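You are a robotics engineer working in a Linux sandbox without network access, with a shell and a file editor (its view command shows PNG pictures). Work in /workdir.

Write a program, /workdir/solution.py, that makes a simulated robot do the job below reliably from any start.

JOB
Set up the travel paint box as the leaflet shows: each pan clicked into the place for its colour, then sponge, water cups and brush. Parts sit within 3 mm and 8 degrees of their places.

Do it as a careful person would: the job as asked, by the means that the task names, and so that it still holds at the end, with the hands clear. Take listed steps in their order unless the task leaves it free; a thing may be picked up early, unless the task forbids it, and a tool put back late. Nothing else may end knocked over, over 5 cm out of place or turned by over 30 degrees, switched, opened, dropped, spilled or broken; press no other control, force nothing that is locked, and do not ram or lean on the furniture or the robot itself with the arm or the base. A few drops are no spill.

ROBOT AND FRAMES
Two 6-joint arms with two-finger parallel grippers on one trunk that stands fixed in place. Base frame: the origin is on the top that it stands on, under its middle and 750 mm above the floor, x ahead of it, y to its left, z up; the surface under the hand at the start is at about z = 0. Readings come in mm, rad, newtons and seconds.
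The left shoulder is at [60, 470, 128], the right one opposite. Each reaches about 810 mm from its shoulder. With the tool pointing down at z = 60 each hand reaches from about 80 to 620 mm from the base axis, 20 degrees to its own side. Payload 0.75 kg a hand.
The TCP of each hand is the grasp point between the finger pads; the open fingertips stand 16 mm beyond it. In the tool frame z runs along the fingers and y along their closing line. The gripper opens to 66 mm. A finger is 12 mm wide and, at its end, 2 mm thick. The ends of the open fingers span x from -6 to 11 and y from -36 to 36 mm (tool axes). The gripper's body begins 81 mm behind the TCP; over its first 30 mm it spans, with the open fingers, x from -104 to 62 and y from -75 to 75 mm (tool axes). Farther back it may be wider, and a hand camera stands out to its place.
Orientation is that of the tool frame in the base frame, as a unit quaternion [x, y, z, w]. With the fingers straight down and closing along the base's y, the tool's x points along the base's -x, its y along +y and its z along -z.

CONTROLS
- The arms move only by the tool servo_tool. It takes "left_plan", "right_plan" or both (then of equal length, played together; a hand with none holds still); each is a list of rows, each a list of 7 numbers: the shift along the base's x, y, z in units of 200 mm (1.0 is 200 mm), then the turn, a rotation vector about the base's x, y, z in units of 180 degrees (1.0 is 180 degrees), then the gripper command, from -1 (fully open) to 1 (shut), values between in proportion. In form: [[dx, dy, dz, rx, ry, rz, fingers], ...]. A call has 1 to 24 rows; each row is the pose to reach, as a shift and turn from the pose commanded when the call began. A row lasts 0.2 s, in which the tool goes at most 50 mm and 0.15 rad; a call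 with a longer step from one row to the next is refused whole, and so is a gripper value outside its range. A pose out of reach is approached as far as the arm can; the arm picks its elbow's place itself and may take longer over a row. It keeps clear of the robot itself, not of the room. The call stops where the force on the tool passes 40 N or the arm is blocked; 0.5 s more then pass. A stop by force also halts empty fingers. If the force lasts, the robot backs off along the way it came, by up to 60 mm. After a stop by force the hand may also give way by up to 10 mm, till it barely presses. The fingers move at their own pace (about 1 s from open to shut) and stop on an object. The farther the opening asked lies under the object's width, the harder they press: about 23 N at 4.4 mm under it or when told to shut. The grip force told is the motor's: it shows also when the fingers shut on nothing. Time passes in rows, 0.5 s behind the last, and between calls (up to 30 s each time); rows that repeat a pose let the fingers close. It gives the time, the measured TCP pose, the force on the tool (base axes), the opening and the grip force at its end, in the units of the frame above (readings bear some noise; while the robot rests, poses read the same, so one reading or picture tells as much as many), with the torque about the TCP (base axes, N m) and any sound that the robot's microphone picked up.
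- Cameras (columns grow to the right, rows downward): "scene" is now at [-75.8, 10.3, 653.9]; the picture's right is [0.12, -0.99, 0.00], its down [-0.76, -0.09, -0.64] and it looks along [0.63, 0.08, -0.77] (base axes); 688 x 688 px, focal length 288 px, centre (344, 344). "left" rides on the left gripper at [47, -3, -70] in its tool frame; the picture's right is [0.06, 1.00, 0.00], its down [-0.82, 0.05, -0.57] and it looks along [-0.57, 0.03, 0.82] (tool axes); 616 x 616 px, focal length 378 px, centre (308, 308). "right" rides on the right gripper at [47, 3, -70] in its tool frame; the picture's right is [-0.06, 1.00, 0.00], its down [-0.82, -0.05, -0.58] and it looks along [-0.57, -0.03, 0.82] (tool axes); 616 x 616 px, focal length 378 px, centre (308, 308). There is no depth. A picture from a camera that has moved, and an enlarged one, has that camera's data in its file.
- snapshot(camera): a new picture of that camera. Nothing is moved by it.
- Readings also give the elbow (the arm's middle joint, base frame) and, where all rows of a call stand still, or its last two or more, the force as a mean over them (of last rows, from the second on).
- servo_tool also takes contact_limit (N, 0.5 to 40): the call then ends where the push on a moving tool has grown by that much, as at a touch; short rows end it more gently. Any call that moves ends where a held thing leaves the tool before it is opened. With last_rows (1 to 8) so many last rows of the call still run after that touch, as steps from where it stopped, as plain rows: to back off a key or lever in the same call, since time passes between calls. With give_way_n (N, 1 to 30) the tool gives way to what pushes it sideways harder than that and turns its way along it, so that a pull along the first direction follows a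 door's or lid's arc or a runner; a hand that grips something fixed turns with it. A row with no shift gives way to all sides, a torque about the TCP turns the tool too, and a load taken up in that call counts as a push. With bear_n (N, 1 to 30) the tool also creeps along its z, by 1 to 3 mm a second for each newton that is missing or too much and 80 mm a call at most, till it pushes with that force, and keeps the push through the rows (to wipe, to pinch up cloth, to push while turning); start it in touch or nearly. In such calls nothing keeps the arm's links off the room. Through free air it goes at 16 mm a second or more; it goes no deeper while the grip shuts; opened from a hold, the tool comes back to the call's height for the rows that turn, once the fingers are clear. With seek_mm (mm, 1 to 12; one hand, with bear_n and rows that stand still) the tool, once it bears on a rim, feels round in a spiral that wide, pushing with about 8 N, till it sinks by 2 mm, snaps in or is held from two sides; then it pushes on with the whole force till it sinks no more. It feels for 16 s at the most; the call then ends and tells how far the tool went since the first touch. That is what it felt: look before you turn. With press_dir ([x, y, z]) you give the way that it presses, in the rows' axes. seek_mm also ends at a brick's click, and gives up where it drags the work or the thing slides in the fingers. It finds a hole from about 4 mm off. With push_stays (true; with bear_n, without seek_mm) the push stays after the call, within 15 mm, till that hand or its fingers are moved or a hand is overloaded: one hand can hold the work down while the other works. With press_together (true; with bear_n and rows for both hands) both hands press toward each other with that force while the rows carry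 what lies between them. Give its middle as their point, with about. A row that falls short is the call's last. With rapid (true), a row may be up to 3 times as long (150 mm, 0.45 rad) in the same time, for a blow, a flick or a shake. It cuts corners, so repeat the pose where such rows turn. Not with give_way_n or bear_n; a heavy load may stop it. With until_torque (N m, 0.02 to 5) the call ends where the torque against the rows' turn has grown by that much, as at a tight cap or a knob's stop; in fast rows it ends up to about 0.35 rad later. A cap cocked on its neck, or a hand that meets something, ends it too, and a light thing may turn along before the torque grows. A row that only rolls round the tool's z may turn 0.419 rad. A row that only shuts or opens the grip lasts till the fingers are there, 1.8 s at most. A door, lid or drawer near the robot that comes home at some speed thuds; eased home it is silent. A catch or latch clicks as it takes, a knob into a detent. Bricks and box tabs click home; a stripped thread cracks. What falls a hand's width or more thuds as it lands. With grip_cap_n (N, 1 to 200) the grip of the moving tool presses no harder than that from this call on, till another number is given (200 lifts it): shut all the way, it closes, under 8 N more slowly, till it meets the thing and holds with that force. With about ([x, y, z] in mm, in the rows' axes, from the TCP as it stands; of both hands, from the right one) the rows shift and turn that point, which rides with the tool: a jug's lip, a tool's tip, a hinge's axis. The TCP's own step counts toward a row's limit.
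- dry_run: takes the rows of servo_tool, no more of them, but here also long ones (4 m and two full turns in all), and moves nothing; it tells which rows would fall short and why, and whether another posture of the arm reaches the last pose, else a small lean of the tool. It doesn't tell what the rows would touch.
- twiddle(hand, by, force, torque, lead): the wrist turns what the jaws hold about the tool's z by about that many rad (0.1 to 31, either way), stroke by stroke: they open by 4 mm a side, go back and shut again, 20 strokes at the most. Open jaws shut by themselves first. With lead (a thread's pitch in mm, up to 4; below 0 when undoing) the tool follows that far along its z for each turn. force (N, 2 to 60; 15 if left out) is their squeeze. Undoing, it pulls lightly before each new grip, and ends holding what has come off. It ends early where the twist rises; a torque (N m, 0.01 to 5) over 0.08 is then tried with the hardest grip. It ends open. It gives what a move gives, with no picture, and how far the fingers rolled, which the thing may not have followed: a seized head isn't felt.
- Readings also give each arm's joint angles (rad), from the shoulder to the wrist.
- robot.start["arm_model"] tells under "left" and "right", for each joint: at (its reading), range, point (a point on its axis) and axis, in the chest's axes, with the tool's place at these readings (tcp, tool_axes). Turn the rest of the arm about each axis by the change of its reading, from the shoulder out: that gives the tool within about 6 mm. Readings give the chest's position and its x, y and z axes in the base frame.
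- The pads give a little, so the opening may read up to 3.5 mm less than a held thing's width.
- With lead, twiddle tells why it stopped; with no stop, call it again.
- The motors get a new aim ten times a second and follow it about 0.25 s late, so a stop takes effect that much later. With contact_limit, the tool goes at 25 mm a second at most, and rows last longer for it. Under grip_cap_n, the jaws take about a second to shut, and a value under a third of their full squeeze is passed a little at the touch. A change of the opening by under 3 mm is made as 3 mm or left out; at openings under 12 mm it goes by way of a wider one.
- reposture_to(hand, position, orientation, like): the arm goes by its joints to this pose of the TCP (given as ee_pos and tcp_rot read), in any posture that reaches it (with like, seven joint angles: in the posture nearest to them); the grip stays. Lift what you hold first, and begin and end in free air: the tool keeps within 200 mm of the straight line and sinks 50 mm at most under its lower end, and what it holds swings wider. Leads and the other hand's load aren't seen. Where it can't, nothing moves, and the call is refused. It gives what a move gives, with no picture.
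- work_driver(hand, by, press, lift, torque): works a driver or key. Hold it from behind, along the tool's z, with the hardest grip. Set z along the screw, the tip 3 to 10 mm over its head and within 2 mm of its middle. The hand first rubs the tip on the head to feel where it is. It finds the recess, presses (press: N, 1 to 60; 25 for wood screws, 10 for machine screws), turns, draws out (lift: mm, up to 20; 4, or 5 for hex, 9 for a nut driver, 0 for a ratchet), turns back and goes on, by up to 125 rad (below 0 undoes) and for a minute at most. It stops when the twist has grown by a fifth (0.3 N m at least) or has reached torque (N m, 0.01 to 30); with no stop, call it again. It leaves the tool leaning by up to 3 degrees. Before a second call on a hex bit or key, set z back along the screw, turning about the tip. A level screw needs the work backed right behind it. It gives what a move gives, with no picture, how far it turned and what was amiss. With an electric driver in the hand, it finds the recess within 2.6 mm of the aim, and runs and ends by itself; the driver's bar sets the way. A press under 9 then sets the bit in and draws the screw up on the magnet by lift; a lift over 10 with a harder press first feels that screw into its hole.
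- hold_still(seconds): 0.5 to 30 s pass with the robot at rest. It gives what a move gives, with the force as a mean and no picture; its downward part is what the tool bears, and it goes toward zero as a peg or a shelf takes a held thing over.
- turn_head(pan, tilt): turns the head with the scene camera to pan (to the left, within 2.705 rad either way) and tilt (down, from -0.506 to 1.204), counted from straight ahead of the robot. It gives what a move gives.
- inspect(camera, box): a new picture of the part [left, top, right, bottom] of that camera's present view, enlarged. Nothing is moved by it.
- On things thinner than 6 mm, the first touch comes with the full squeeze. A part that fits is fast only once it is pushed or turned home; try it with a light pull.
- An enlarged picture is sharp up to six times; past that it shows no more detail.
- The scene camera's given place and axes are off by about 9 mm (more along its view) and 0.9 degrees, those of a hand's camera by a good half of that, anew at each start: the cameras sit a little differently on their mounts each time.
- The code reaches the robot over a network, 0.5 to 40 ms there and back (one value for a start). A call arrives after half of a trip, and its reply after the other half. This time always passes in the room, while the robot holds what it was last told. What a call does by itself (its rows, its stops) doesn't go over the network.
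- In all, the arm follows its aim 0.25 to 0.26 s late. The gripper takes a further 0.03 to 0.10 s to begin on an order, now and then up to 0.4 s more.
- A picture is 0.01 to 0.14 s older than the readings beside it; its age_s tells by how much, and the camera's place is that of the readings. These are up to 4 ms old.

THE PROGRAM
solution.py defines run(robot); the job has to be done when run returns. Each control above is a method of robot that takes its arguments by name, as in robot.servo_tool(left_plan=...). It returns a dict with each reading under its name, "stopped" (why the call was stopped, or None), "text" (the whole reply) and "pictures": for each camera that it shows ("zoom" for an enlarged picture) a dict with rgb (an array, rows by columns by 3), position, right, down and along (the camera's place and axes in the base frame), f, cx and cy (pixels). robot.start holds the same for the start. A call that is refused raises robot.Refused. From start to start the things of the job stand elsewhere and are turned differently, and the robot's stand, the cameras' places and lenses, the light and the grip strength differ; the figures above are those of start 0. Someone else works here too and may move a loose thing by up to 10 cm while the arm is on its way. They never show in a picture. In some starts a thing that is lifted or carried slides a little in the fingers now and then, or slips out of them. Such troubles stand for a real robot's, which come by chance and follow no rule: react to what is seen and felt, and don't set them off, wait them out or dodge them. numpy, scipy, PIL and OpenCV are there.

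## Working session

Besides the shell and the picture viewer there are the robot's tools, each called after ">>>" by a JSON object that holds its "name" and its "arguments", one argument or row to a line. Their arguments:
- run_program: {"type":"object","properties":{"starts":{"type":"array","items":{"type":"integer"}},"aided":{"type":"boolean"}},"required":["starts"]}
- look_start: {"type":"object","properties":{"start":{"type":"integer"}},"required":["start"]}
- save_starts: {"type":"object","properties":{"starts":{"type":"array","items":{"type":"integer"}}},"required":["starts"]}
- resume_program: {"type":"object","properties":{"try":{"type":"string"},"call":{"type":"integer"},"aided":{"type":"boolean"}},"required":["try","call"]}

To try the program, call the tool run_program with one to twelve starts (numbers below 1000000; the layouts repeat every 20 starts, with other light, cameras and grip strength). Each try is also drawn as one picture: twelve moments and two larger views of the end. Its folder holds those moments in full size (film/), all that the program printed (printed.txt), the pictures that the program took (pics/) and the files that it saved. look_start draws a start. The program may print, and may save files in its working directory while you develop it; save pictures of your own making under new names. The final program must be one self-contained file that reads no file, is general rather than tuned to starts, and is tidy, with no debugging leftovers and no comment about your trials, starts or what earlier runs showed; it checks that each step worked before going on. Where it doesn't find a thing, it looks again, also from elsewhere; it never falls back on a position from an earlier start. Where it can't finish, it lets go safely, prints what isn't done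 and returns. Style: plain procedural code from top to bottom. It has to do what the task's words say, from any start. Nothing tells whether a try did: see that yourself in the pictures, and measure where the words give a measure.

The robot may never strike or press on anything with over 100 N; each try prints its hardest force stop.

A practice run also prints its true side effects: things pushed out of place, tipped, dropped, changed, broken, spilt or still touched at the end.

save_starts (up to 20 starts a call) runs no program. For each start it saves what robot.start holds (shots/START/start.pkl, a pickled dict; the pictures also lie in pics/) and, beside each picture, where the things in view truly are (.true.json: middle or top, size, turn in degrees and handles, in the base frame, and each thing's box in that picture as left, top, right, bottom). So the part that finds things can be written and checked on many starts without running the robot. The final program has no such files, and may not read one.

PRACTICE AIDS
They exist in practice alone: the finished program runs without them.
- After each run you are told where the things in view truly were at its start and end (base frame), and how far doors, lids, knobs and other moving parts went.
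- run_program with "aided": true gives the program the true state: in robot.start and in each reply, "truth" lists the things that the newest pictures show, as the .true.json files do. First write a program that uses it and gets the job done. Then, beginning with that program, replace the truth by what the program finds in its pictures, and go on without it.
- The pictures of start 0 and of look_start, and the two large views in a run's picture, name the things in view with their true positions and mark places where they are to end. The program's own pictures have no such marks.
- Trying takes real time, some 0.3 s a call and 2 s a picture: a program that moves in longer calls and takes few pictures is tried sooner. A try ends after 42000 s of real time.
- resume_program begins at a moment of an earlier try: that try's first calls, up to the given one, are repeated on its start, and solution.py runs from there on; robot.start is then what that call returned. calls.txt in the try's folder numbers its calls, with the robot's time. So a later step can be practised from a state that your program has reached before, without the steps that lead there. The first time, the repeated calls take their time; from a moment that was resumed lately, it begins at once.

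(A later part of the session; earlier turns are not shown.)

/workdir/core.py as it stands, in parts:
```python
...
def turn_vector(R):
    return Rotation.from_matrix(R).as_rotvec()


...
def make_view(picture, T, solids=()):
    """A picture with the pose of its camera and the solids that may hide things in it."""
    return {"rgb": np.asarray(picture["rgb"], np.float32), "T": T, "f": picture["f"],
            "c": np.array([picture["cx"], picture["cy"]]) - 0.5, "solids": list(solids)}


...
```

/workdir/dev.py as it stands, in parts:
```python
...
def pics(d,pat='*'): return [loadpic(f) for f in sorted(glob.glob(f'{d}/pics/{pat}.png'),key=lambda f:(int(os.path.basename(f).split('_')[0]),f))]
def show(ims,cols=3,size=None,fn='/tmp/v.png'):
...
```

>>> {"name": "run_program", "arguments": {
  "starts": [20,21,22,23,24,25,26,27,28,29],
  "aided": true
}}

```text
start 20: the program ran to its end; ended at 8 s after 14 calls; force stops 0; side effects: none; picture: runs/013_start20/film.png
truly, at the start (base frame, mm): firm sponge block middle [478.0, 361.0, 23.0], turned -134.0 degrees; small water cup middle [397.0, -95.0, 27.0], turned -90.0 degrees; small water cup middle [196.0, -210.0, 27.0], turned 40.0 degrees; short travel brush middle [466.0, -122.0, 28.0], turned -90.0 degrees; white full pan middle [413.0, -153.0, 19.0], turned 179.0 degrees; yellow full pan middle [156.0, 171.0, 6.0], turned -30.0 degrees; orange full pan middle [365.0, -231.0, 13.0], turned 178.0 degrees; red full pan middle [197.0, 406.0, 15.0], turned -23.0 degrees; pink full pan middle [403.0, 359.0, 19.0], turned 30.0 degrees; purple full pan middle [368.0, -176.0, 19.0], turned 17.0 degrees; blue full pan middle [180.0, 72.0, 13.0], turned -122.0 degrees; teal full pan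 middle [273.0, -126.0, 19.0], turned -126.0 degrees; green full pan middle [199.0, 2.0, 19.0], turned 93.0 degrees; brown full pan middle [446.0, 279.0, 19.0], turned -13.0 degrees; grey full pan middle [355.0, 390.0, 19.0], turned 37.0 degrees; black full pan middle [249.0, -230.0, 13.0], turned 0.0 degrees
truly, at the end (base frame, mm): firm sponge block middle [478.0, 361.0, 23.0], turned -134.0 degrees; small water cup middle [397.0, -95.0, 27.0], turned -90.0 degrees; small water cup middle [196.0, -210.0, 27.0], turned 40.0 degrees; short travel brush middle [466.0, -122.0, 28.0], turned -90.0 degrees; white full pan middle [413.0, -153.0, 19.0], turned 179.0 degrees; yellow full pan middle [156.0, 171.0, 6.0], turned -30.0 degrees; orange full pan middle [365.0, -231.0, 13.0], turned 178.0 degrees; red full pan middle [197.0, 406.0, 15.0], turned -23.0 degrees; pink full pan middle [403.0, 359.0, 19.0], turned 30.0 degrees; purple full pan middle [368.0, -176.0, 19.0], turned 17.0 degrees; blue full pan middle [180.0, 72.0, 13.0], turned -122.0 degrees; teal full pan middle [273.0, -126.0, 19.0], turned -126.0 degrees; green full pan middle [199.0, 2.0, 19.0], turned 93.0 degrees; brown full pan middle [446.0, 279.0, 19.0], turned -13.0 degrees; grey full pan middle [355.0, 390.0, 19.0], turned 37.0 degrees; black full pan middle [249.0, -230.0, 13.0], turned 0.0 degrees

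start 21: the program ran to its end; ended at 7 s after 14 calls; force stops 0; side effects: none; picture: runs/013_start21/film.png
truly, at the start (base frame, mm): firm sponge block middle [180.0, 165.0, 19.0], turned 136.0 degrees; small water cup middle [175.0, -149.0, 20.0], turned 74.0 degrees; small water cup middle [261.0, -45.0, 27.0], turned 55.0 degrees; short travel brush middle [466.0, -72.0, 28.0], turned -90.0 degrees; white full pan middle [207.0, -18.0, 19.0], turned 122.0 degrees; yellow full pan middle [416.0, 430.0, 19.0], turned 104.0 degrees; orange full pan middle [420.0, -74.0, 19.0], turned 79.0 degrees; red full pan middle [370.0, 462.0, 6.0], turned 96.0 degrees; pink full pan middle [165.0, 367.0, 10.0], turned -33.0 degrees; purple full pan middle [277.0, -108.0, 19.0], turned -83.0 degrees; blue full pan middle [281.0, 304.0, 19.0], turned 22.0 degrees; teal full pan middle [233.0, -167.0, 19.0], turned 26.0 degrees; green full pan middle [393.0, -30.0, 19.0], turned -102.0 degrees; brown full pan middle [467.0, 411.0, 19.0], turned -21.0 degrees; grey full pan middle [287.0, 464.0, 12.0], turned -1.0 degrees; black full pan middle [207.0, -77.0, 19.0], turned 162.0 degrees
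truly, at the end (base frame, mm): firm sponge block middle [180.0, 165.0, 19.0], turned 136.0 degrees; small water cup middle [175.0, -149.0, 20.0], turned 74.0 degrees; small water cup middle [261.0, -45.0, 27.0], turned 55.0 degrees; short travel brush middle [466.0, -72.0, 28.0], turned -90.0 degrees; white full pan middle [207.0, -18.0, 19.0], turned 122.0 degrees; yellow full pan middle [416.0, 430.0, 19.0], turned 104.0 degrees; orange full pan middle [420.0, -74.0, 19.0], turned 79.0 degrees; red full pan middle [370.0, 462.0, 6.0], turned 96.0 degrees; pink full pan middle [165.0, 367.0, 10.0], turned -33.0 degrees; purple full pan middle [277.0, -108.0, 19.0], turned -83.0 degrees; blue full pan middle [281.0, 304.0, 19.0], turned 22.0 degrees; teal full pan middle [233.0, -167.0, 19.0], turned 26.0 degrees; green full pan middle [393.0, -30.0, 19.0], turned -102.0 degrees; brown full pan middle [467.0, 411.0, 19.0], turned -21.0 degrees; grey full pan middle [287.0, 464.0, 12.0], turned -1.0 degrees; black full pan middle [207.0, -77.0, 19.0], turned 162.0 degrees

start 22: the program ran to its end; ended at 8 s after 14 calls; force stops 0; side effects: none; picture: runs/013_start22/film.png
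truly, at the start (base frame, mm): firm sponge block middle [367.0, 395.0, 23.0], turned 68.0 degrees; small water cup middle [199.0, -102.0, 27.0], turned -96.0 degrees; small water cup middle [268.0, -70.0, 27.0], turned 75.0 degrees; short travel brush middle [466.0, -122.0, 28.0], turned -90.0 degrees; white full pan middle [318.0, -196.0, 19.0], turned 6.0 degrees; yellow full pan middle [480.0, 328.0, 19.0], turned -98.0 degrees; orange full pan middle [544.0, -161.0, 19.0], turned 118.0 degrees; red full pan middle [203.0, 368.0, 19.0], turned -18.0 degrees; pink full pan middle [195.0, 37.0, 19.0], turned -6.0 degrees; purple full pan middle [386.0, -209.0, 19.0], turned -127.0 degrees; blue full pan middle [196.0, 267.0, 19.0], turned 73.0 degrees; teal full pan middle [370.0, -150.0, 19.0], turned 3.0 degrees; green full pan middle [205.0, -209.0, 19.0], turned -116.0 degrees; brown full pan middle [451.0, 391.0, 19.0], turned 67.0 degrees; grey full pan middle [420.0, 348.0, 19.0], turned -97.0 degrees; black full pan middle [175.0, -53.0, 10.0], turned 145.0 degrees
truly, at the end (base frame, mm): firm sponge block middle [367.0, 395.0, 23.0], turned 68.0 degrees; small water cup middle [199.0, -102.0, 27.0], turned -96.0 degrees; small water cup middle [268.0, -70.0, 27.0], turned 75.0 degrees; short travel brush middle [466.0, -122.0, 28.0], turned -90.0 degrees; white full pan middle [318.0, -196.0, 19.0], turned 6.0 degrees; yellow full pan middle [480.0, 328.0, 19.0], turned -98.0 degrees; orange full pan middle [544.0, -161.0, 19.0], turned 118.0 degrees; red full pan middle [203.0, 368.0, 19.0], turned -18.0 degrees; pink full pan middle [195.0, 37.0, 19.0], turned -6.0 degrees; purple full pan middle [386.0, -209.0, 19.0], turned -127.0 degrees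; blue full pan middle [196.0, 267.0, 19.0], turned 73.0 degrees; teal full pan middle [370.0, -150.0, 19.0], turned 3.0 degrees; green full pan middle [205.0, -209.0, 19.0], turned -116.0 degrees; brown full pan middle [451.0, 391.0, 19.0], turned 67.0 degrees; grey full pan middle [420.0, 348.0, 19.0], turned -97.0 degrees; black full pan middle [175.0, -53.0, 10.0], turned 145.0 degrees

start 23: the program ran to its end; ended at 8 s after 14 calls; force stops 0; side effects: none; picture: runs/013_start23/film.png
truly, at the start (base frame, mm): firm sponge block middle [427.0, 371.0, 23.0], turned -112.0 degrees; small water cup middle [393.0, -164.0, 27.0], turned -127.0 degrees; small water cup middle [157.0, -140.0, 17.0], turned 88.0 degrees; short travel brush middle [466.0, -122.0, 28.0], turned -90.0 degrees; white full pan middle [548.0, -150.0, 19.0], turned -114.0 degrees; yellow full pan middle [229.0, 279.0, 19.0], turned -90.0 degrees; orange full pan middle [268.0, -184.0, 19.0], turned -153.0 degrees; red full pan middle [340.0, 413.0, 6.0], turned 79.0 degrees; pink full pan middle [327.0, 294.0, 19.0], turned -125.0 degrees; purple full pan middle [171.0, 21.0, 10.0], turned 76.0 degrees; blue full pan middle [468.0, 230.0, 19.0], turned 175.0 degrees; teal full pan middle [208.0, -30.0, 19.0], turned 5.0 degrees; green full pan middle [204.0, -87.0, 19.0], turned -118.0 degrees; brown full pan middle [375.0, 268.0, 19.0], turned -6.0 degrees; grey full pan middle [208.0, 406.0, 16.0], turned 23.0 degrees; black full pan middle [305.0, -85.0, 19.0], turned -141.0 degrees
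truly, at the end (base frame, mm): firm sponge block middle [427.0, 371.0, 23.0], turned -112.0 degrees; small water cup middle [393.0, -164.0, 27.0], turned -127.0 degrees; small water cup middle [157.0, -140.0, 17.0], turned 88.0 degrees; short travel brush middle [466.0, -122.0, 28.0], turned -90.0 degrees; white full pan middle [548.0, -150.0, 19.0], turned -114.0 degrees; yellow full pan middle [229.0, 279.0, 19.0], turned -90.0 degrees; orange full pan middle [268.0, -184.0, 19.0], turned -153.0 degrees; red full pan middle [340.0, 413.0, 6.0], turned 79.0 degrees; pink full pan middle [327.0, 294.0, 19.0], turned -125.0 degrees; purple full pan middle [171.0, 21.0, 10.0], turned 76.0 degrees; blue full pan middle [468.0, 230.0, 19.0], turned 175.0 degrees; teal full pan middle [208.0, -30.0, 19.0], turned 5.0 degrees; green full pan middle [204.0, -87.0, 19.0], turned -118.0 degrees; brown full pan middle [375.0, 268.0, 19.0], turned -6.0 degrees; grey full pan middle [208.0, 406.0, 16.0], turned 23.0 degrees; black full pan middle [305.0, -85.0, 19.0], turned -141.0 degrees

start 24: the program ran to its end; ended at 8 s after 14 calls; force stops 0; side effects: none; picture: runs/013_start24/film.png
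truly, at the start (base frame, mm): firm sponge block middle [440.0, 301.0, 23.0], turned -169.0 degrees; small water cup middle [427.0, -65.0, 27.0], turned 77.0 degrees; small water cup middle [273.0, -182.0, 27.0], turned 90.0 degrees; short travel brush middle [466.0, -122.0, 28.0], turned -90.0 degrees; white full pan middle [513.0, -204.0, 19.0], turned -6.0 degrees; yellow full pan middle [233.0, 290.0, 19.0], turned 98.0 degrees; orange full pan middle [167.0, -50.0, 10.0], turned -167.0 degrees; red full pan middle [272.0, 370.0, 19.0], turned 47.0 degrees; pink full pan middle [391.0, 299.0, 19.0], turned 140.0 degrees; purple full pan middle [406.0, -141.0, 19.0], turned 176.0 degrees; blue full pan middle [425.0, 419.0, 10.0], turned 126.0 degrees; teal full pan middle [433.0, -240.0, 6.0], turned -178.0 degrees; green full pan middle [177.0, -91.0, 12.0], turned -122.0 degrees; brown full pan middle [206.0, 355.0, 19.0], turned 103.0 degrees; grey full pan middle [171.0, 108.0, 10.0], turned 0.0 degrees; black full pan middle [208.0, -239.0, 6.0], turned 14.0 degrees
truly, at the end (base frame, mm): firm sponge block middle [440.0, 301.0, 23.0], turned -169.0 degrees; small water cup middle [427.0, -65.0, 27.0], turned 77.0 degrees; small water cup middle [273.0, -182.0, 27.0], turned 90.0 degrees; short travel brush middle [466.0, -122.0, 28.0], turned -90.0 degrees; white full pan middle [513.0, -204.0, 19.0], turned -6.0 degrees; yellow full pan middle [233.0, 290.0, 19.0], turned 98.0 degrees; orange full pan middle [167.0, -50.0, 10.0], turned -167.0 degrees; red full pan middle [272.0, 370.0, 19.0], turned 47.0 degrees; pink full pan middle [391.0, 299.0, 19.0], turned 140.0 degrees; purple full pan middle [406.0, -141.0, 19.0], turned 176.0 degrees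; blue full pan middle [425.0, 419.0, 10.0], turned 126.0 degrees; teal full pan middle [433.0, -240.0, 6.0], turned -178.0 degrees; green full pan middle [177.0, -91.0, 12.0], turned -122.0 degrees; brown full pan middle [206.0, 355.0, 19.0], turned 103.0 degrees; grey full pan middle [171.0, 108.0, 10.0], turned 0.0 degrees; black full pan middle [208.0, -239.0, 6.0], turned 14.0 degrees

start 25: the program ran to its end; ended at 8 s after 14 calls; force stops 0; side effects: none; picture: runs/013_start25/film.png
truly, at the start (base frame, mm): firm sponge block middle [452.0, 314.0, 23.0], turned -150.0 degrees; small water cup middle [404.0, -52.0, 27.0], turned -92.0 degrees; small water cup middle [353.0, -189.0, 27.0], turned 68.0 degrees; short travel brush middle [466.0, -122.0, 28.0], turned -90.0 degrees; white full pan middle [237.0, -88.0, 19.0], turned -44.0 degrees; yellow full pan middle [211.0, 289.0, 19.0], turned 79.0 degrees; orange full pan middle [420.0, -233.0, 6.0], turned -101.0 degrees; red full pan middle [341.0, 287.0, 19.0], turned 86.0 degrees; pink full pan middle [178.0, 105.0, 12.0], turned -90.0 degrees; purple full pan middle [383.0, -118.0, 19.0], turned -38.0 degrees; blue full pan middle [199.0, 159.0, 19.0], turned -112.0 degrees; teal full pan middle [521.0, -160.0, 19.0], turned 74.0 degrees; green full pan middle [285.0, -95.0, 19.0], turned -55.0 degrees; brown full pan middle [181.0, 385.0, 6.0], turned -179.0 degrees; grey full pan middle [177.0, 208.0, 12.0], turned 124.0 degrees; black full pan middle [292.0, -227.0, 15.0], turned -26.0 degrees
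truly, at the end (base frame, mm): firm sponge block middle [452.0, 314.0, 23.0], turned -150.0 degrees; small water cup middle [404.0, -52.0, 27.0], turned -92.0 degrees; small water cup middle [353.0, -189.0, 27.0], turned 68.0 degrees; short travel brush middle [466.0, -122.0, 28.0], turned -90.0 degrees; white full pan middle [237.0, -88.0, 19.0], turned -44.0 degrees; yellow full pan middle [211.0, 289.0, 19.0], turned 79.0 degrees; orange full pan middle [420.0, -233.0, 6.0], turned -101.0 degrees; red full pan middle [341.0, 287.0, 19.0], turned 86.0 degrees; pink full pan middle [178.0, 105.0, 12.0], turned -90.0 degrees; purple full pan middle [383.0, -118.0, 19.0], turned -38.0 degrees; blue full pan middle [199.0, 159.0, 19.0], turned -112.0 degrees; teal full pan middle [521.0, -160.0, 19.0], turned 74.0 degrees; green full pan middle [285.0, -95.0, 19.0], turned -55.0 degrees; brown full pan middle [181.0, 385.0, 6.0], turned -179.0 degrees; grey full pan middle [177.0, 208.0, 12.0], turned 124.0 degrees; black full pan middle [292.0, -227.0, 15.0], turned -26.0 degrees

start 26: the program ran to its end; ended at 8 s after 14 calls; force stops 0; side effects: none; picture: runs/013_start26/film.png
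truly, at the start (base frame, mm): firm sponge block middle [471.0, 359.0, 23.0], turned -134.0 degrees; small water cup middle [427.0, -146.0, 27.0], turned 95.0 degrees; small water cup middle [245.0, -126.0, 27.0], turned -49.0 degrees; short travel brush middle [466.0, -122.0, 28.0], turned -90.0 degrees; white full pan middle [413.0, -213.0, 19.0], turned 132.0 degrees; yellow full pan middle [303.0, 239.0, 19.0], turned -105.0 degrees; orange full pan middle [346.0, -146.0, 19.0], turned -140.0 degrees; red full pan middle [389.0, 422.0, 10.0], turned 141.0 degrees; pink full pan middle [179.0, 120.0, 10.0], turned -167.0 degrees; purple full pan middle [193.0, 6.0, 19.0], turned 97.0 degrees; blue full pan middle [237.0, 327.0, 19.0], turned -38.0 degrees; teal full pan middle [554.0, -165.0, 19.0], turned 110.0 degrees; green full pan middle [338.0, -234.0, 12.0], turned -3.0 degrees; brown full pan middle [302.0, 368.0, 19.0], turned 11.0 degrees; grey full pan middle [358.0, 322.0, 19.0], turned -108.0 degrees; black full pan middle [326.0, -97.0, 19.0], turned 112.0 degrees
truly, at the end (base frame, mm): firm sponge block middle [471.0, 359.0, 23.0], turned -134.0 degrees; small water cup middle [427.0, -146.0, 27.0], turned 95.0 degrees; small water cup middle [245.0, -126.0, 27.0], turned -49.0 degrees; short travel brush middle [466.0, -122.0, 28.0], turned -90.0 degrees; white full pan middle [413.0, -213.0, 19.0], turned 132.0 degrees; yellow full pan middle [303.0, 239.0, 19.0], turned -105.0 degrees; orange full pan middle [346.0, -146.0, 19.0], turned -140.0 degrees; red full pan middle [389.0, 422.0, 10.0], turned 141.0 degrees; pink full pan middle [179.0, 120.0, 10.0], turned -167.0 degrees; purple full pan middle [193.0, 6.0, 19.0], turned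 97.0 degrees; blue full pan middle [237.0, 327.0, 19.0], turned -38.0 degrees; teal full pan middle [554.0, -165.0, 19.0], turned 110.0 degrees; green full pan middle [338.0, -234.0, 12.0], turned -3.0 degrees; brown full pan middle [302.0, 368.0, 19.0], turned 11.0 degrees; grey full pan middle [358.0, 322.0, 19.0], turned -108.0 degrees; black full pan middle [326.0, -97.0, 19.0], turned 112.0 degrees

start 27: the program ran to its end; ended at 8 s after 14 calls; force stops 0; side effects: none; picture: runs/013_start27/film.png
truly, at the start (base frame, mm): firm sponge block middle [378.0, 299.0, 23.0], turned 173.0 degrees; small water cup middle [299.0, -88.0, 27.0], turned 137.0 degrees; small water cup middle [370.0, -141.0, 27.0], turned -178.0 degrees; short travel brush middle [466.0, -122.0, 28.0], turned -90.0 degrees; white full pan middle [203.0, -138.0, 19.0], turned 108.0 degrees; yellow full pan middle [246.0, 413.0, 6.0], turned 92.0 degrees; orange full pan middle [198.0, 94.0, 19.0], turned 34.0 degrees; red full pan middle [258.0, 266.0, 19.0], turned 43.0 degrees; pink full pan middle [174.0, 229.0, 10.0], turned -47.0 degrees; purple full pan middle [179.0, 159.0, 12.0], turned 91.0 degrees; blue full pan middle [434.0, 257.0, 19.0], turned -132.0 degrees; teal full pan middle [174.0, -11.0, 6.0], turned 6.0 degrees; green full pan middle [410.0, -240.0, 10.0], turned -149.0 degrees; brown full pan middle [454.0, 345.0, 19.0], turned -100.0 degrees; grey full pan middle [281.0, 374.0, 19.0], turned 118.0 degrees; black full pan middle [206.0, -65.0, 19.0], turned -146.0 degrees
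truly, at the end (base frame, mm): firm sponge block middle [378.0, 299.0, 23.0], turned 173.0 degrees; small water cup middle [299.0, -88.0, 27.0], turned 137.0 degrees; small water cup middle [370.0, -141.0, 27.0], turned -178.0 degrees; short travel brush middle [466.0, -122.0, 28.0], turned -90.0 degrees; white full pan middle [203.0, -138.0, 19.0], turned 108.0 degrees; yellow full pan middle [246.0, 413.0, 6.0], turned 92.0 degrees; orange full pan middle [198.0, 94.0, 19.0], turned 34.0 degrees; red full pan middle [258.0, 266.0, 19.0], turned 43.0 degrees; pink full pan middle [174.0, 229.0, 10.0], turned -47.0 degrees; purple full pan middle [179.0, 159.0, 12.0], turned 91.0 degrees; blue full pan middle [434.0, 257.0, 19.0], turned -132.0 degrees; teal full pan middle [174.0, -11.0, 6.0], turned 6.0 degrees; green full pan middle [410.0, -240.0, 10.0], turned -149.0 degrees; brown full pan middle [454.0, 345.0, 19.0], turned -100.0 degrees; grey full pan middle [281.0, 374.0, 19.0], turned 118.0 degrees; black full pan middle [206.0, -65.0, 19.0], turned -146.0 degrees

start 28: the program ran to its end; ended at 7 s after 14 calls; force stops 0; side effects: none; picture: runs/013_start28/film.png
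truly, at the start (base frame, mm): firm sponge block middle [169.0, 204.0, 8.0], turned -167.0 degrees; small water cup middle [406.0, -255.0, 27.0], turned -61.0 degrees; small water cup middle [535.0, -299.0, 27.0], turned -126.0 degrees; short travel brush middle [467.0, -222.0, 28.0], turned -90.0 degrees; white full pan middle [268.0, -197.0, 19.0], turned -123.0 degrees; yellow full pan middle [387.0, 154.0, 19.0], turned 161.0 degrees; orange full pan middle [379.0, -328.0, 14.0], turned -180.0 degrees; red full pan middle [307.0, 259.0, 19.0], turned -165.0 degrees; pink full pan middle [181.0, 315.0, 6.0], turned 148.0 degrees; purple full pan middle [330.0, -209.0, 19.0], turned 15.0 degrees; blue full pan middle [389.0, 296.0, 19.0], turned -174.0 degrees; teal full pan middle [183.0, -330.0, 6.0], turned -135.0 degrees; green full pan middle [200.0, -245.0, 19.0], turned -36.0 degrees; brown full pan middle [479.0, 227.0, 19.0], turned 18.0 degrees; grey full pan middle [466.0, 278.0, 19.0], turned 152.0 degrees; black full pan middle [206.0, -173.0, 19.0], turned -105.0 degrees
truly, at the end (base frame, mm): firm sponge block middle [169.0, 204.0, 8.0], turned -167.0 degrees; small water cup middle [406.0, -255.0, 27.0], turned -61.0 degrees; small water cup middle [535.0, -299.0, 27.0], turned -126.0 degrees; short travel brush middle [467.0, -222.0, 28.0], turned -90.0 degrees; white full pan middle [268.0, -197.0, 19.0], turned -123.0 degrees; yellow full pan middle [387.0, 154.0, 19.0], turned 161.0 degrees; orange full pan middle [379.0, -328.0, 14.0], turned -180.0 degrees; red full pan middle [307.0, 259.0, 19.0], turned -165.0 degrees; pink full pan middle [181.0, 315.0, 6.0], turned 148.0 degrees; purple full pan middle [330.0, -209.0, 19.0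], turned 15.0 degrees; blue full pan middle [389.0, 296.0, 19.0], turned -174.0 degrees; teal full pan middle [183.0, -330.0, 6.0], turned -135.0 degrees; green full pan middle [200.0, -245.0, 19.0], turned -36.0 degrees; brown full pan middle [479.0, 227.0, 19.0], turned 18.0 degrees; grey full pan middle [466.0, 278.0, 19.0], turned 152.0 degrees; black full pan middle [206.0, -173.0, 19.0], turned -105.0 degrees

start 29: the program ran to its end; ended at 8 s after 14 calls; force stops 0; side effects: none; picture: runs/013_start29/film.png
truly, at the start (base frame, mm): firm sponge block middle [467.0, 221.0, 23.0], turned 135.0 degrees; small water cup middle [425.0, -182.0, 27.0], turned -173.0 degrees; small water cup middle [196.0, -231.0, 27.0], turned -56.0 degrees; short travel brush middle [467.0, -222.0, 28.0], turned -90.0 degrees; white full pan middle [257.0, -239.0, 19.0], turned -98.0 degrees; yellow full pan middle [331.0, 176.0, 19.0], turned -175.0 degrees; orange full pan middle [201.0, -31.0, 19.0], turned 163.0 degrees; red full pan middle [173.0, 297.0, 10.0], turned 175.0 degrees; pink full pan middle [302.0, 294.0, 19.0], turned 38.0 degrees; purple full pan middle [220.0, -178.0, 19.0], turned -27.0 degrees; blue full pan middle [420.0, 152.0, 19.0], turned -59.0 degrees; teal full pan middle [429.0, -268.0, 19.0], turned -99.0 degrees; green full pan middle [406.0, -310.0, 19.0], turned 106.0 degrees; brown full pan middle [208.0, 233.0, 19.0], turned 177.0 degrees; grey full pan middle [450.0, 286.0, 19.0], turned -165.0 degrees; black full pan middle [361.0, -202.0, 19.0], turned 91.0 degrees
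truly, at the end (base frame, mm): firm sponge block middle [467.0, 221.0, 23.0], turned 135.0 degrees; small water cup middle [425.0, -182.0, 27.0], turned -173.0 degrees; small water cup middle [196.0, -231.0, 27.0], turned -56.0 degrees; short travel brush middle [467.0, -222.0, 28.0], turned -90.0 degrees; white full pan middle [257.0, -239.0, 19.0], turned -98.0 degrees; yellow full pan middle [331.0, 176.0, 19.0], turned -175.0 degrees; orange full pan middle [201.0, -31.0, 19.0], turned 163.0 degrees; red full pan middle [173.0, 297.0, 10.0], turned 175.0 degrees; pink full pan middle [302.0, 294.0, 19.0], turned 38.0 degrees; purple full pan middle [220.0, -178.0, 19.0], turned -27.0 degrees; blue full pan middle [420.0, 152.0, 19.0], turned -59.0 degrees; teal full pan middle [429.0, -268.0, 19.0], turned -99.0 degrees; green full pan middle [406.0, -310.0, 19.0], turned 106.0 degrees; brown full pan middle [208.0, 233.0, 19.0], turned 177.0 degrees; grey full pan middle [450.0, 286.0, 19.0], turned -165.0 degrees; black full pan middle [361.0, -202.0, 19.0], turned 91.0 degrees
```

>>> {"name": "run_program", "arguments": {
  "starts": [30,31,32,33,34,35,36,37,38,39],
  "aided": true
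}}

```text
start 30: the program ran to its end; ended at 8 s after 14 calls; force stops 0; side effects: none; picture: runs/014_start30/film.png
truly, at the start (base frame, mm): firm sponge block middle [420.0, 248.0, 23.0], turned 91.0 degrees; small water cup middle [343.0, -64.0, 27.0], turned -174.0 degrees; small water cup middle [306.0, -169.0, 27.0], turned 7.0 degrees; short travel brush middle [466.0, -122.0, 28.0], turned -90.0 degrees; white full pan middle [186.0, 37.0, 15.0], turned 56.0 degrees; yellow full pan middle [433.0, 379.0, 19.0], turned 137.0 degrees; orange full pan middle [394.0, -243.0, 10.0], turned 86.0 degrees; red full pan middle [452.0, 294.0, 19.0], turned -135.0 degrees; pink full pan middle [334.0, 332.0, 19.0], turned -116.0 degrees; purple full pan middle [207.0, -159.0, 19.0], turned 38.0 degrees; blue full pan middle [277.0, 251.0, 19.0], turned 155.0 degrees; teal full pan middle [299.0, -95.0, 19.0], turned -8.0 degrees; green full pan middle [204.0, 112.0, 19.0], turned -16.0 degrees; brown full pan middle [393.0, 313.0, 19.0], turned 5.0 degrees; grey full pan middle [199.0, 284.0, 19.0], turned -4.0 degrees; black full pan middle [224.0, -80.0, 19.0], turned 46.0 degrees
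truly, at the end (base frame, mm): firm sponge block middle [420.0, 248.0, 23.0], turned 91.0 degrees; small water cup middle [343.0, -64.0, 27.0], turned -174.0 degrees; small water cup middle [306.0, -169.0, 27.0], turned 7.0 degrees; short travel brush middle [466.0, -122.0, 28.0], turned -90.0 degrees; white full pan middle [186.0, 37.0, 15.0], turned 56.0 degrees; yellow full pan middle [433.0, 379.0, 19.0], turned 137.0 degrees; orange full pan middle [394.0, -243.0, 10.0], turned 86.0 degrees; red full pan middle [452.0, 294.0, 19.0], turned -135.0 degrees; pink full pan middle [334.0, 332.0, 19.0], turned -116.0 degrees; purple full pan middle [207.0, -159.0, 19.0], turned 38.0 degrees; blue full pan middle [277.0, 251.0, 19.0], turned 155.0 degrees; teal full pan middle [299.0, -95.0, 19.0], turned -8.0 degrees; green full pan middle [204.0, 112.0, 19.0], turned -16.0 degrees; brown full pan middle [393.0, 313.0, 19.0], turned 5.0 degrees; grey full pan middle [199.0, 284.0, 19.0], turned -4.0 degrees; black full pan middle [224.0, -80.0, 19.0], turned 46.0 degrees

start 31: the program ran to its end; ended at 7 s after 14 calls; force stops 0; side effects: none; picture: runs/014_start31/film.png
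truly, at the start (base frame, mm): firm sponge block middle [465.0, 263.0, 23.0], turned -40.0 degrees; small water cup middle [353.0, -77.0, 27.0], turned 71.0 degrees; small water cup middle [419.0, -146.0, 27.0], turned -14.0 degrees; short travel brush middle [466.0, -122.0, 28.0], turned -90.0 degrees; white full pan middle [503.0, -167.0, 19.0], turned -70.0 degrees; yellow full pan middle [208.0, 295.0, 19.0], turned -133.0 degrees; orange full pan middle [207.0, -203.0, 19.0], turned -103.0 degrees; red full pan middle [266.0, 372.0, 19.0], turned 2.0 degrees; pink full pan middle [170.0, 374.0, 10.0], turned 32.0 degrees; purple full pan middle [194.0, -90.0, 19.0], turned -81.0 degrees; blue full pan middle [461.0, 345.0, 19.0], turned 5.0 degrees; teal full pan middle [275.0, -137.0, 19.0], turned 85.0 degrees; green full pan middle [318.0, -202.0, 19.0], turned 178.0 degrees; brown full pan middle [410.0, 412.0, 6.0], turned 80.0 degrees; grey full pan middle [417.0, 330.0, 19.0], turned -178.0 degrees; black full pan middle [433.0, -232.0, 12.0], turned 0.0 degrees
truly, at the end (base frame, mm): firm sponge block middle [465.0, 263.0, 23.0], turned -40.0 degrees; small water cup middle [353.0, -77.0, 27.0], turned 71.0 degrees; small water cup middle [419.0, -146.0, 27.0], turned -14.0 degrees; short travel brush middle [466.0, -122.0, 28.0], turned -90.0 degrees; white full pan middle [503.0, -167.0, 19.0], turned -70.0 degrees; yellow full pan middle [208.0, 295.0, 19.0], turned -133.0 degrees; orange full pan middle [207.0, -203.0, 19.0], turned -103.0 degrees; red full pan middle [266.0, 372.0, 19.0], turned 2.0 degrees; pink full pan middle [170.0, 374.0, 10.0], turned 32.0 degrees; purple full pan middle [194.0, -90.0, 19.0], turned -81.0 degrees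; blue full pan middle [461.0, 345.0, 19.0], turned 5.0 degrees; teal full pan middle [275.0, -137.0, 19.0], turned 85.0 degrees; green full pan middle [318.0, -202.0, 19.0], turned 178.0 degrees; brown full pan middle [410.0, 412.0, 6.0], turned 80.0 degrees; grey full pan middle [417.0, 330.0, 19.0], turned -178.0 degrees; black full pan middle [433.0, -232.0, 12.0], turned 0.0 degrees

start 32: the program ran to its end; ended at 8 s after 14 calls; force stops 0; side effects: none; picture: runs/014_start32/film.png
truly, at the start (base frame, mm): firm sponge block middle [206.0, 315.0, 19.0], turned 165.0 degrees; small water cup middle [259.0, -205.0, 27.0], turned 83.0 degrees; small water cup middle [414.0, -336.0, 20.0], turned 65.0 degrees; short travel brush middle [466.0, -222.0, 28.0], turned -90.0 degrees; white full pan middle [195.0, -243.0, 19.0], turned 96.0 degrees; yellow full pan middle [396.0, 274.0, 19.0], turned -73.0 degrees; orange full pan middle [328.0, -195.0, 19.0], turned -108.0 degrees; red full pan middle [280.0, 319.0, 10.0], turned 130.0 degrees; pink full pan middle [420.0, 142.0, 19.0], turned 49.0 degrees; purple full pan middle [181.0, 55.0, 13.0], turned 88.0 degrees; blue full pan middle [309.0, 192.0, 19.0], turned -154.0 degrees; teal full pan middle [208.0, -346.0, 10.0], turned 104.0 degrees; green full pan middle [201.0, -46.0, 19.0], turned 40.0 degrees; brown full pan middle [198.0, 223.0, 19.0], turned 38.0 degrees; grey full pan middle [468.0, 141.0, 19.0], turned 10.0 degrees; black full pan middle [409.0, -206.0, 19.0], turned -54.0 degrees
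truly, at the end (base frame, mm): firm sponge block middle [206.0, 315.0, 19.0], turned 165.0 degrees; small water cup middle [259.0, -205.0, 27.0], turned 83.0 degrees; small water cup middle [414.0, -336.0, 20.0], turned 65.0 degrees; short travel brush middle [466.0, -222.0, 28.0], turned -90.0 degrees; white full pan middle [195.0, -243.0, 19.0], turned 96.0 degrees; yellow full pan middle [396.0, 274.0, 19.0], turned -73.0 degrees; orange full pan middle [328.0, -195.0, 19.0], turned -108.0 degrees; red full pan middle [280.0, 319.0, 10.0], turned 130.0 degrees; pink full pan middle [420.0, 142.0, 19.0], turned 49.0 degrees; purple full pan middle [181.0, 55.0, 13.0], turned 88.0 degrees; blue full pan middle [309.0, 192.0, 19.0], turned -154.0 degrees; teal full pan middle [208.0, -346.0, 10.0], turned 104.0 degrees; green full pan middle [201.0, -46.0, 19.0], turned 40.0 degrees; brown full pan middle [198.0, 223.0, 19.0], turned 38.0 degrees; grey full pan middle [468.0, 141.0, 19.0], turned 10.0 degrees; black full pan middle [409.0, -206.0, 19.0], turned -54.0 degrees

start 33: the program ran to its end; ended at 7 s after 14 calls; force stops 0; side effects: none; picture: runs/014_start33/film.png
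truly, at the start (base frame, mm): firm sponge block middle [463.0, 356.0, 23.0], turned -176.0 degrees; small water cup middle [213.0, -70.0, 27.0], turned 141.0 degrees; small water cup middle [327.0, -234.0, 21.0], turned -165.0 degrees; short travel brush middle [466.0, -122.0, 28.0], turned -90.0 degrees; white full pan middle [360.0, -151.0, 19.0], turned 115.0 degrees; yellow full pan middle [413.0, 294.0, 19.0], turned -158.0 degrees; orange full pan middle [229.0, -235.0, 6.0], turned -98.0 degrees; red full pan middle [333.0, 412.0, 13.0], turned 49.0 degrees; pink full pan middle [318.0, 248.0, 19.0], turned -110.0 degrees; purple full pan middle [177.0, 165.0, 10.0], turned -146.0 degrees; blue full pan middle [399.0, 234.0, 19.0], turned -65.0 degrees; teal full pan middle [542.0, -183.0, 19.0], turned -33.0 degrees; green full pan middle [307.0, -160.0, 19.0], turned -21.0 degrees; brown full pan middle [408.0, 399.0, 19.0], turned -125.0 degrees; grey full pan middle [391.0, 341.0, 19.0], turned 56.0 degrees; black full pan middle [173.0, -204.0, 10.0], turned 32.0 degrees
truly, at the end (base frame, mm): firm sponge block middle [463.0, 356.0, 23.0], turned -176.0 degrees; small water cup middle [213.0, -70.0, 27.0], turned 141.0 degrees; small water cup middle [327.0, -234.0, 21.0], turned -165.0 degrees; short travel brush middle [466.0, -122.0, 28.0], turned -90.0 degrees; white full pan middle [360.0, -151.0, 19.0], turned 115.0 degrees; yellow full pan middle [413.0, 294.0, 19.0], turned -158.0 degrees; orange full pan middle [229.0, -235.0, 6.0], turned -98.0 degrees; red full pan middle [333.0, 412.0, 13.0], turned 49.0 degrees; pink full pan middle [318.0, 248.0, 19.0], turned -110.0 degrees; purple full pan middle [177.0, 165.0, 10.0], turned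 -146.0 degrees; blue full pan middle [399.0, 234.0, 19.0], turned -65.0 degrees; teal full pan middle [542.0, -183.0, 19.0], turned -33.0 degrees; green full pan middle [307.0, -160.0, 19.0], turned -21.0 degrees; brown full pan middle [408.0, 399.0, 19.0], turned -125.0 degrees; grey full pan middle [391.0, 341.0, 19.0], turned 56.0 degrees; black full pan middle [173.0, -204.0, 10.0], turned 32.0 degrees

start 34: the program ran to its end; ended at 7 s after 14 calls; force stops 0; side effects: none; picture: runs/014_start34/film.png
truly, at the start (base frame, mm): firm sponge block middle [174.0, 301.0, 8.0], turned 156.0 degrees; small water cup middle [408.0, -171.0, 27.0], turned -23.0 degrees; small water cup middle [260.0, -304.0, 27.0], turned -25.0 degrees; short travel brush middle [467.0, -222.0, 28.0], turned -90.0 degrees; white full pan middle [234.0, -166.0, 19.0], turned -27.0 degrees; yellow full pan middle [335.0, 240.0, 19.0], turned -174.0 degrees; orange full pan middle [526.0, -250.0, 19.0], turned -36.0 degrees; red full pan middle [423.0, 243.0, 19.0], turned 57.0 degrees; pink full pan middle [323.0, 152.0, 19.0], turned -119.0 degrees; purple full pan middle [281.0, -177.0, 19.0], turned 35.0 degrees; blue full pan middle [170.0, 77.0, 6.0], turned -64.0 degrees; teal full pan middle [181.0, -177.0, 13.0], turned 111.0 degrees; green full pan middle [205.0, -257.0, 19.0], turned -5.0 degrees; brown full pan middle [377.0, 295.0, 19.0], turned 85.0 degrees; grey full pan middle [199.0, 224.0, 19.0], turned -27.0 degrees; black full pan middle [419.0, -314.0, 19.0], turned 118.0 degrees
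truly, at the end (base frame, mm): firm sponge block middle [174.0, 301.0, 8.0], turned 156.0 degrees; small water cup middle [408.0, -171.0, 27.0], turned -23.0 degrees; small water cup middle [260.0, -304.0, 27.0], turned -25.0 degrees; short travel brush middle [467.0, -222.0, 28.0], turned -90.0 degrees; white full pan middle [234.0, -166.0, 19.0], turned -27.0 degrees; yellow full pan middle [335.0, 240.0, 19.0], turned -174.0 degrees; orange full pan middle [526.0, -250.0, 19.0], turned -36.0 degrees; red full pan middle [423.0, 243.0, 19.0], turned 57.0 degrees; pink full pan middle [323.0, 152.0, 19.0], turned -119.0 degrees; purple full pan middle [281.0, -177.0, 19.0], turned 35.0 degrees; blue full pan middle [170.0, 77.0, 6.0], turned -64.0 degrees; teal full pan middle [181.0, -177.0, 13.0], turned 111.0 degrees; green full pan middle [205.0, -257.0, 19.0], turned -5.0 degrees; brown full pan middle [377.0, 295.0, 19.0], turned 85.0 degrees; grey full pan middle [199.0, 224.0, 19.0], turned -27.0 degrees; black full pan middle [419.0, -314.0, 19.0], turned 118.0 degrees

start 35: the program ran to its end; ended at 7 s after 14 calls; force stops 0; side effects: none; picture: runs/014_start35/film.png
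truly, at the start (base frame, mm): firm sponge block middle [349.0, 254.0, 23.0], turned 135.0 degrees; small water cup middle [321.0, -86.0, 27.0], turned -2.0 degrees; small water cup middle [299.0, -216.0, 27.0], turned 84.0 degrees; short travel brush middle [466.0, -122.0, 28.0], turned -90.0 degrees; white full pan middle [350.0, -206.0, 19.0], turned -25.0 degrees; yellow full pan middle [405.0, 319.0, 19.0], turned -52.0 degrees; orange full pan middle [506.0, -158.0, 19.0], turned -108.0 degrees; red full pan middle [460.0, 379.0, 19.0], turned 111.0 degrees; pink full pan middle [182.0, 21.0, 13.0], turned -88.0 degrees; purple full pan middle [201.0, -79.0, 19.0], turned -12.0 degrees; blue full pan middle [201.0, 246.0, 19.0], turned -91.0 degrees; teal full pan middle [401.0, -142.0, 19.0], turned -32.0 degrees; green full pan middle [421.0, -193.0, 19.0], turned 48.0 degrees; brown full pan middle [283.0, 237.0, 19.0], turned -169.0 degrees; grey full pan middle [452.0, 233.0, 19.0], turned 96.0 degrees; black full pan middle [187.0, -26.0, 16.0], turned 68.0 degrees
truly, at the end (base frame, mm): firm sponge block middle [349.0, 254.0, 23.0], turned 135.0 degrees; small water cup middle [321.0, -86.0, 27.0], turned -2.0 degrees; small water cup middle [299.0, -216.0, 27.0], turned 84.0 degrees; short travel brush middle [466.0, -122.0, 28.0], turned -90.0 degrees; white full pan middle [350.0, -206.0, 19.0], turned -25.0 degrees; yellow full pan middle [405.0, 319.0, 19.0], turned -52.0 degrees; orange full pan middle [506.0, -158.0, 19.0], turned -108.0 degrees; red full pan middle [460.0, 379.0, 19.0], turned 111.0 degrees; pink full pan middle [182.0, 21.0, 13.0], turned -88.0 degrees; purple full pan middle [201.0, -79.0, 19.0], turned -12.0 degrees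; blue full pan middle [201.0, 246.0, 19.0], turned -91.0 degrees; teal full pan middle [401.0, -142.0, 19.0], turned -32.0 degrees; green full pan middle [421.0, -193.0, 19.0], turned 48.0 degrees; brown full pan middle [283.0, 237.0, 19.0], turned -169.0 degrees; grey full pan middle [452.0, 233.0, 19.0], turned 96.0 degrees; black full pan middle [187.0, -26.0, 16.0], turned 68.0 degrees

start 36: the program ran to its end; ended at 5 s after 14 calls; force stops 0; side effects: none; picture: runs/014_start36/film.png
truly, at the start (base frame, mm): firm sponge block middle [333.0, 307.0, 20.0], turned -125.0 degrees; small water cup middle [509.0, -267.0, 27.0], turned -112.0 degrees; small water cup middle [152.0, -152.0, 17.0], turned -85.0 degrees; short travel brush middle [467.0, -222.0, 28.0], turned -90.0 degrees; white full pan middle [193.0, -60.0, 19.0], turned 119.0 degrees; yellow full pan middle [232.0, 241.0, 19.0], turned 145.0 degrees; orange full pan middle [396.0, -325.0, 16.0], turned 27.0 degrees; red full pan middle [421.0, 276.0, 19.0], turned 23.0 degrees; pink full pan middle [382.0, 223.0, 19.0], turned 47.0 degrees; purple full pan middle [226.0, -308.0, 19.0], turned 113.0 degrees; blue full pan middle [443.0, 130.0, 19.0], turned -61.0 degrees; teal full pan middle [322.0, -269.0, 19.0], turned -143.0 degrees; green full pan middle [405.0, -185.0, 19.0], turned 45.0 degrees; brown full pan middle [464.0, 237.0, 19.0], turned 11.0 degrees; grey full pan middle [320.0, 154.0, 19.0], turned 47.0 degrees; black full pan middle [224.0, -260.0, 19.0], turned 153.0 degrees
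truly, at the end (base frame, mm): firm sponge block middle [333.0, 307.0, 20.0], turned -125.0 degrees; small water cup middle [509.0, -267.0, 27.0], turned -112.0 degrees; small water cup middle [152.0, -152.0, 17.0], turned -85.0 degrees; short travel brush middle [467.0, -222.0, 28.0], turned -90.0 degrees; white full pan middle [193.0, -60.0, 19.0], turned 119.0 degrees; yellow full pan middle [232.0, 241.0, 19.0], turned 145.0 degrees; orange full pan middle [396.0, -325.0, 16.0], turned 27.0 degrees; red full pan middle [421.0, 276.0, 19.0], turned 23.0 degrees; pink full pan middle [382.0, 223.0, 19.0], turned 47.0 degrees; purple full pan middle [226.0, -308.0, 19.0], turned 113.0 degrees; blue full pan middle [443.0, 130.0, 19.0], turned -61.0 degrees; teal full pan middle [322.0, -269.0, 19.0], turned -143.0 degrees; green full pan middle [405.0, -185.0, 19.0], turned 45.0 degrees; brown full pan middle [464.0, 237.0, 19.0], turned 11.0 degrees; grey full pan middle [320.0, 154.0, 19.0], turned 47.0 degrees; black full pan middle [224.0, -260.0, 19.0], turned 153.0 degrees

start 37: the program ran to its end; ended at 7 s after 14 calls; force stops 0; side effects: none; picture: runs/014_start37/film.png
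truly, at the start (base frame, mm): firm sponge block middle [356.0, 375.0, 23.0], turned 166.0 degrees; small water cup middle [379.0, -123.0, 27.0], turned -142.0 degrees; small water cup middle [202.0, -180.0, 27.0], turned 78.0 degrees; short travel brush middle [466.0, -122.0, 28.0], turned -90.0 degrees; white full pan middle [259.0, -73.0, 19.0], turned 172.0 degrees; yellow full pan middle [170.0, 276.0, 10.0], turned -150.0 degrees; orange full pan middle [310.0, -142.0, 19.0], turned -162.0 degrees; red full pan middle [408.0, 346.0, 19.0], turned -57.0 degrees; pink full pan middle [506.0, 333.0, 19.0], turned -135.0 degrees; purple full pan middle [551.0, -184.0, 19.0], turned -142.0 degrees; blue full pan middle [411.0, 406.0, 15.0], turned -41.0 degrees; teal full pan middle [421.0, -213.0, 19.0], turned 93.0 degrees; green full pan middle [184.0, 91.0, 14.0], turned -89.0 degrees; brown full pan middle [214.0, 327.0, 19.0], turned -178.0 degrees; grey full pan middle [179.0, 177.0, 13.0], turned -114.0 degrees; black full pan middle [292.0, -206.0, 19.0], turned -37.0 degrees
truly, at the end (base frame, mm): firm sponge block middle [356.0, 375.0, 23.0], turned 166.0 degrees; small water cup middle [379.0, -123.0, 27.0], turned -142.0 degrees; small water cup middle [202.0, -180.0, 27.0], turned 78.0 degrees; short travel brush middle [466.0, -122.0, 28.0], turned -90.0 degrees; white full pan middle [259.0, -73.0, 19.0], turned 172.0 degrees; yellow full pan middle [170.0, 276.0, 10.0], turned -150.0 degrees; orange full pan middle [310.0, -142.0, 19.0], turned -162.0 degrees; red full pan middle [408.0, 346.0, 19.0], turned -57.0 degrees; pink full pan middle [506.0, 333.0, 19.0], turned -135.0 degrees; purple full pan middle [551.0, -184.0, 19.0],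 turned -142.0 degrees; blue full pan middle [411.0, 406.0, 15.0], turned -41.0 degrees; teal full pan middle [421.0, -213.0, 19.0], turned 93.0 degrees; green full pan middle [184.0, 91.0, 14.0], turned -89.0 degrees; brown full pan middle [214.0, 327.0, 19.0], turned -178.0 degrees; grey full pan middle [179.0, 177.0, 13.0], turned -114.0 degrees; black full pan middle [292.0, -206.0, 19.0], turned -37.0 degrees

start 38: the program ran to its end; ended at 8 s after 14 calls; force stops 0; side effects: none; picture: runs/014_start38/film.png
truly, at the start (base frame, mm): firm sponge block middle [461.0, 330.0, 23.0], turned -66.0 degrees; small water cup middle [378.0, -70.0, 27.0], turned -169.0 degrees; small water cup middle [414.0, -209.0, 27.0], turned -79.0 degrees; short travel brush middle [466.0, -122.0, 28.0], turned -90.0 degrees; white full pan middle [169.0, -17.0, 10.0], turned 17.0 degrees; yellow full pan middle [222.0, 383.0, 19.0], turned 28.0 degrees; orange full pan middle [220.0, -104.0, 19.0], turned -83.0 degrees; red full pan middle [296.0, 318.0, 19.0], turned 39.0 degrees; pink full pan middle [425.0, 278.0, 19.0], turned 114.0 degrees; purple full pan middle [302.0, -65.0, 19.0], turned -165.0 degrees; blue full pan middle [304.0, 239.0, 19.0], turned 80.0 degrees; teal full pan middle [196.0, -60.0, 19.0], turned 62.0 degrees; green full pan middle [162.0, 72.0, 6.0], turned 5.0 degrees; brown full pan middle [185.0, 293.0, 15.0], turned 72.0 degrees; grey full pan middle [194.0, 190.0, 19.0], turned -89.0 degrees; black full pan middle [196.0, -235.0, 10.0], turned 74.0 degrees
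truly, at the end (base frame, mm): firm sponge block middle [461.0, 330.0, 23.0], turned -66.0 degrees; small water cup middle [378.0, -70.0, 27.0], turned -169.0 degrees; small water cup middle [414.0, -209.0, 27.0], turned -79.0 degrees; short travel brush middle [466.0, -122.0, 28.0], turned -90.0 degrees; white full pan middle [169.0, -17.0, 10.0], turned 17.0 degrees; yellow full pan middle [222.0, 383.0, 19.0], turned 28.0 degrees; orange full pan middle [220.0, -104.0, 19.0], turned -83.0 degrees; red full pan middle [296.0, 318.0, 19.0], turned 39.0 degrees; pink full pan middle [425.0, 278.0, 19.0], turned 114.0 degrees; purple full pan middle [302.0, -65.0, 19.0], turned -165.0 degrees; blue full pan middle [304.0, 239.0, 19.0], turned 80.0 degrees; teal full pan middle [196.0, -60.0, 19.0], turned 62.0 degrees; green full pan middle [162.0, 72.0, 6.0], turned 5.0 degrees; brown full pan middle [185.0, 293.0, 15.0], turned 72.0 degrees; grey full pan middle [194.0, 190.0, 19.0], turned -89.0 degrees; black full pan middle [196.0, -235.0, 10.0], turned 74.0 degrees

start 39: the program ran to its end; ended at 7 s after 14 calls; force stops 0; side effects: none; picture: runs/014_start39/film.png
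truly, at the start (base frame, mm): firm sponge block middle [243.0, 423.0, 8.0], turned 145.0 degrees; small water cup middle [157.0, -90.0, 17.0], turned -87.0 degrees; small water cup middle [264.0, -111.0, 27.0], turned 170.0 degrees; short travel brush middle [466.0, -122.0, 28.0], turned -90.0 degrees; white full pan middle [210.0, -169.0, 19.0], turned -164.0 degrees; yellow full pan middle [180.0, 244.0, 13.0], turned 136.0 degrees; orange full pan middle [326.0, -73.0, 19.0], turned 134.0 degrees; red full pan middle [408.0, 333.0, 19.0], turned -116.0 degrees; pink full pan middle [330.0, 304.0, 19.0], turned 68.0 degrees; purple full pan middle [176.0, 1.0, 6.0], turned -90.0 degrees; blue full pan middle [183.0, 123.0, 13.0], turned 90.0 degrees; teal full pan middle [358.0, -245.0, 10.0], turned 113.0 degrees; green full pan middle [296.0, -235.0, 12.0], turned -8.0 degrees; brown full pan middle [177.0, 338.0, 10.0], turned -176.0 degrees; grey full pan middle [490.0, 335.0, 19.0], turned 74.0 degrees; black full pan middle [226.0, -240.0, 10.0], turned -87.0 degrees
truly, at the end (base frame, mm): firm sponge block middle [243.0, 423.0, 8.0], turned 145.0 degrees; small water cup middle [157.0, -90.0, 17.0], turned -87.0 degrees; small water cup middle [264.0, -111.0, 27.0], turned 170.0 degrees; short travel brush middle [466.0, -122.0, 28.0], turned -90.0 degrees; white full pan middle [210.0, -169.0, 19.0], turned -164.0 degrees; yellow full pan middle [180.0, 244.0, 13.0], turned 136.0 degrees; orange full pan middle [326.0, -73.0, 19.0], turned 134.0 degrees; red full pan middle [408.0, 333.0, 19.0], turned -116.0 degrees; pink full pan middle [330.0, 304.0, 19.0], turned 68.0 degrees; purple full pan middle [176.0, 1.0, 6.0], turned -90.0 degrees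; blue full pan middle [183.0, 123.0, 13.0], turned 90.0 degrees; teal full pan middle [358.0, -245.0, 10.0], turned 113.0 degrees; green full pan middle [296.0, -235.0, 12.0], turned -8.0 degrees; brown full pan middle [177.0, 338.0, 10.0], turned -176.0 degrees; grey full pan middle [490.0, 335.0, 19.0], turned 74.0 degrees; black full pan middle [226.0, -240.0, 10.0], turned -87.0 degrees
```

```bash
cd /workdir
cat >> dev2.py <<'E'
def gathered(s):
    d=f'runs/01{3 if s<30 else 4}_start{s}'; g=pickle.load(open(d+'/g.pkl','rb')); P=pics(d)[3:]
    V=[make_view(p,g['T']) for p in P]
    return g,V
E
cat > tmp_a.py <<'E'
from dev2 import *
ims=[]
for s in range(20,40):
    g,V=gathered(s); ims.append(np.uint8(V[-1]['rgb'])); print(s,len(V),g['box'][:3,3],round(turn_vector(g['box'][:3,:3])[2]*57,2),round(g['q'],2),V[-1]['rgb'].shape,len(g['truth']))
show(ims,5,380)
E
python3 tmp_a.py
```

```text
20 12 [303.96  93.6   18.  ] 0.29 0.85 (688, 688, 3) 16
21 12 [302.01 132.67  18.  ] -0.21 0.85 (688, 688, 3) 16
22 12 [287.41  89.47  18.  ] -0.56 0.84 (688, 688, 3) 16
23 12 [288.04 102.06  18.  ] 0.83 0.84 (688, 688, 3) 16
24 12 [301.18  72.99  18.  ] -0.92 0.84 (688, 688, 3) 16
25 12 [294.48  82.    18.  ] 0.89 0.84 (688, 688, 3) 16
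26 12 [290.43  84.38  18.  ] -0.85 0.84 (688, 688, 3) 16
27 12 [296.64  99.82  18.  ] 0.71 0.85 (688, 688, 3) 16
28 12 [289.17  -0.69  18.  ] 0.09 0.83 (688, 688, 3) 16
29 12 [293.76  -8.66  18.  ] -0.41 0.83 (688, 688, 3) 16
30 12 [303.22 112.4   18.  ] 0.45 0.83 (688, 688, 3) 16
31 12 [285.92  99.41  18.  ] 0.23 0.83 (688, 688, 3) 16
32 12 [305.87 -13.41  18.  ] -0.4 0.83 (688, 688, 3) 16
33 12 [297.8  103.46  18.  ] 0.2 0.84 (688, 688, 3) 16
34 12 [295.73 -15.62  18.  ] -1.0 0.85 (688, 688, 3) 16
35 12 [290.18 104.19  18.  ] 0.05 0.83 (688, 688, 3) 16
36 12 [282.95  -9.89  18.  ] 0.26 0.82 (688, 688, 3) 16
37 12 [288.66  80.59  18.  ] 0.1 0.84 (688, 688, 3) 16
38 12 [281.84  88.43  18.  ] -0.62 0.84 (688, 688, 3) 16
39 12 [289.83  93.11  18.  ] -0.33 0.83 (688, 688, 3) 16
```

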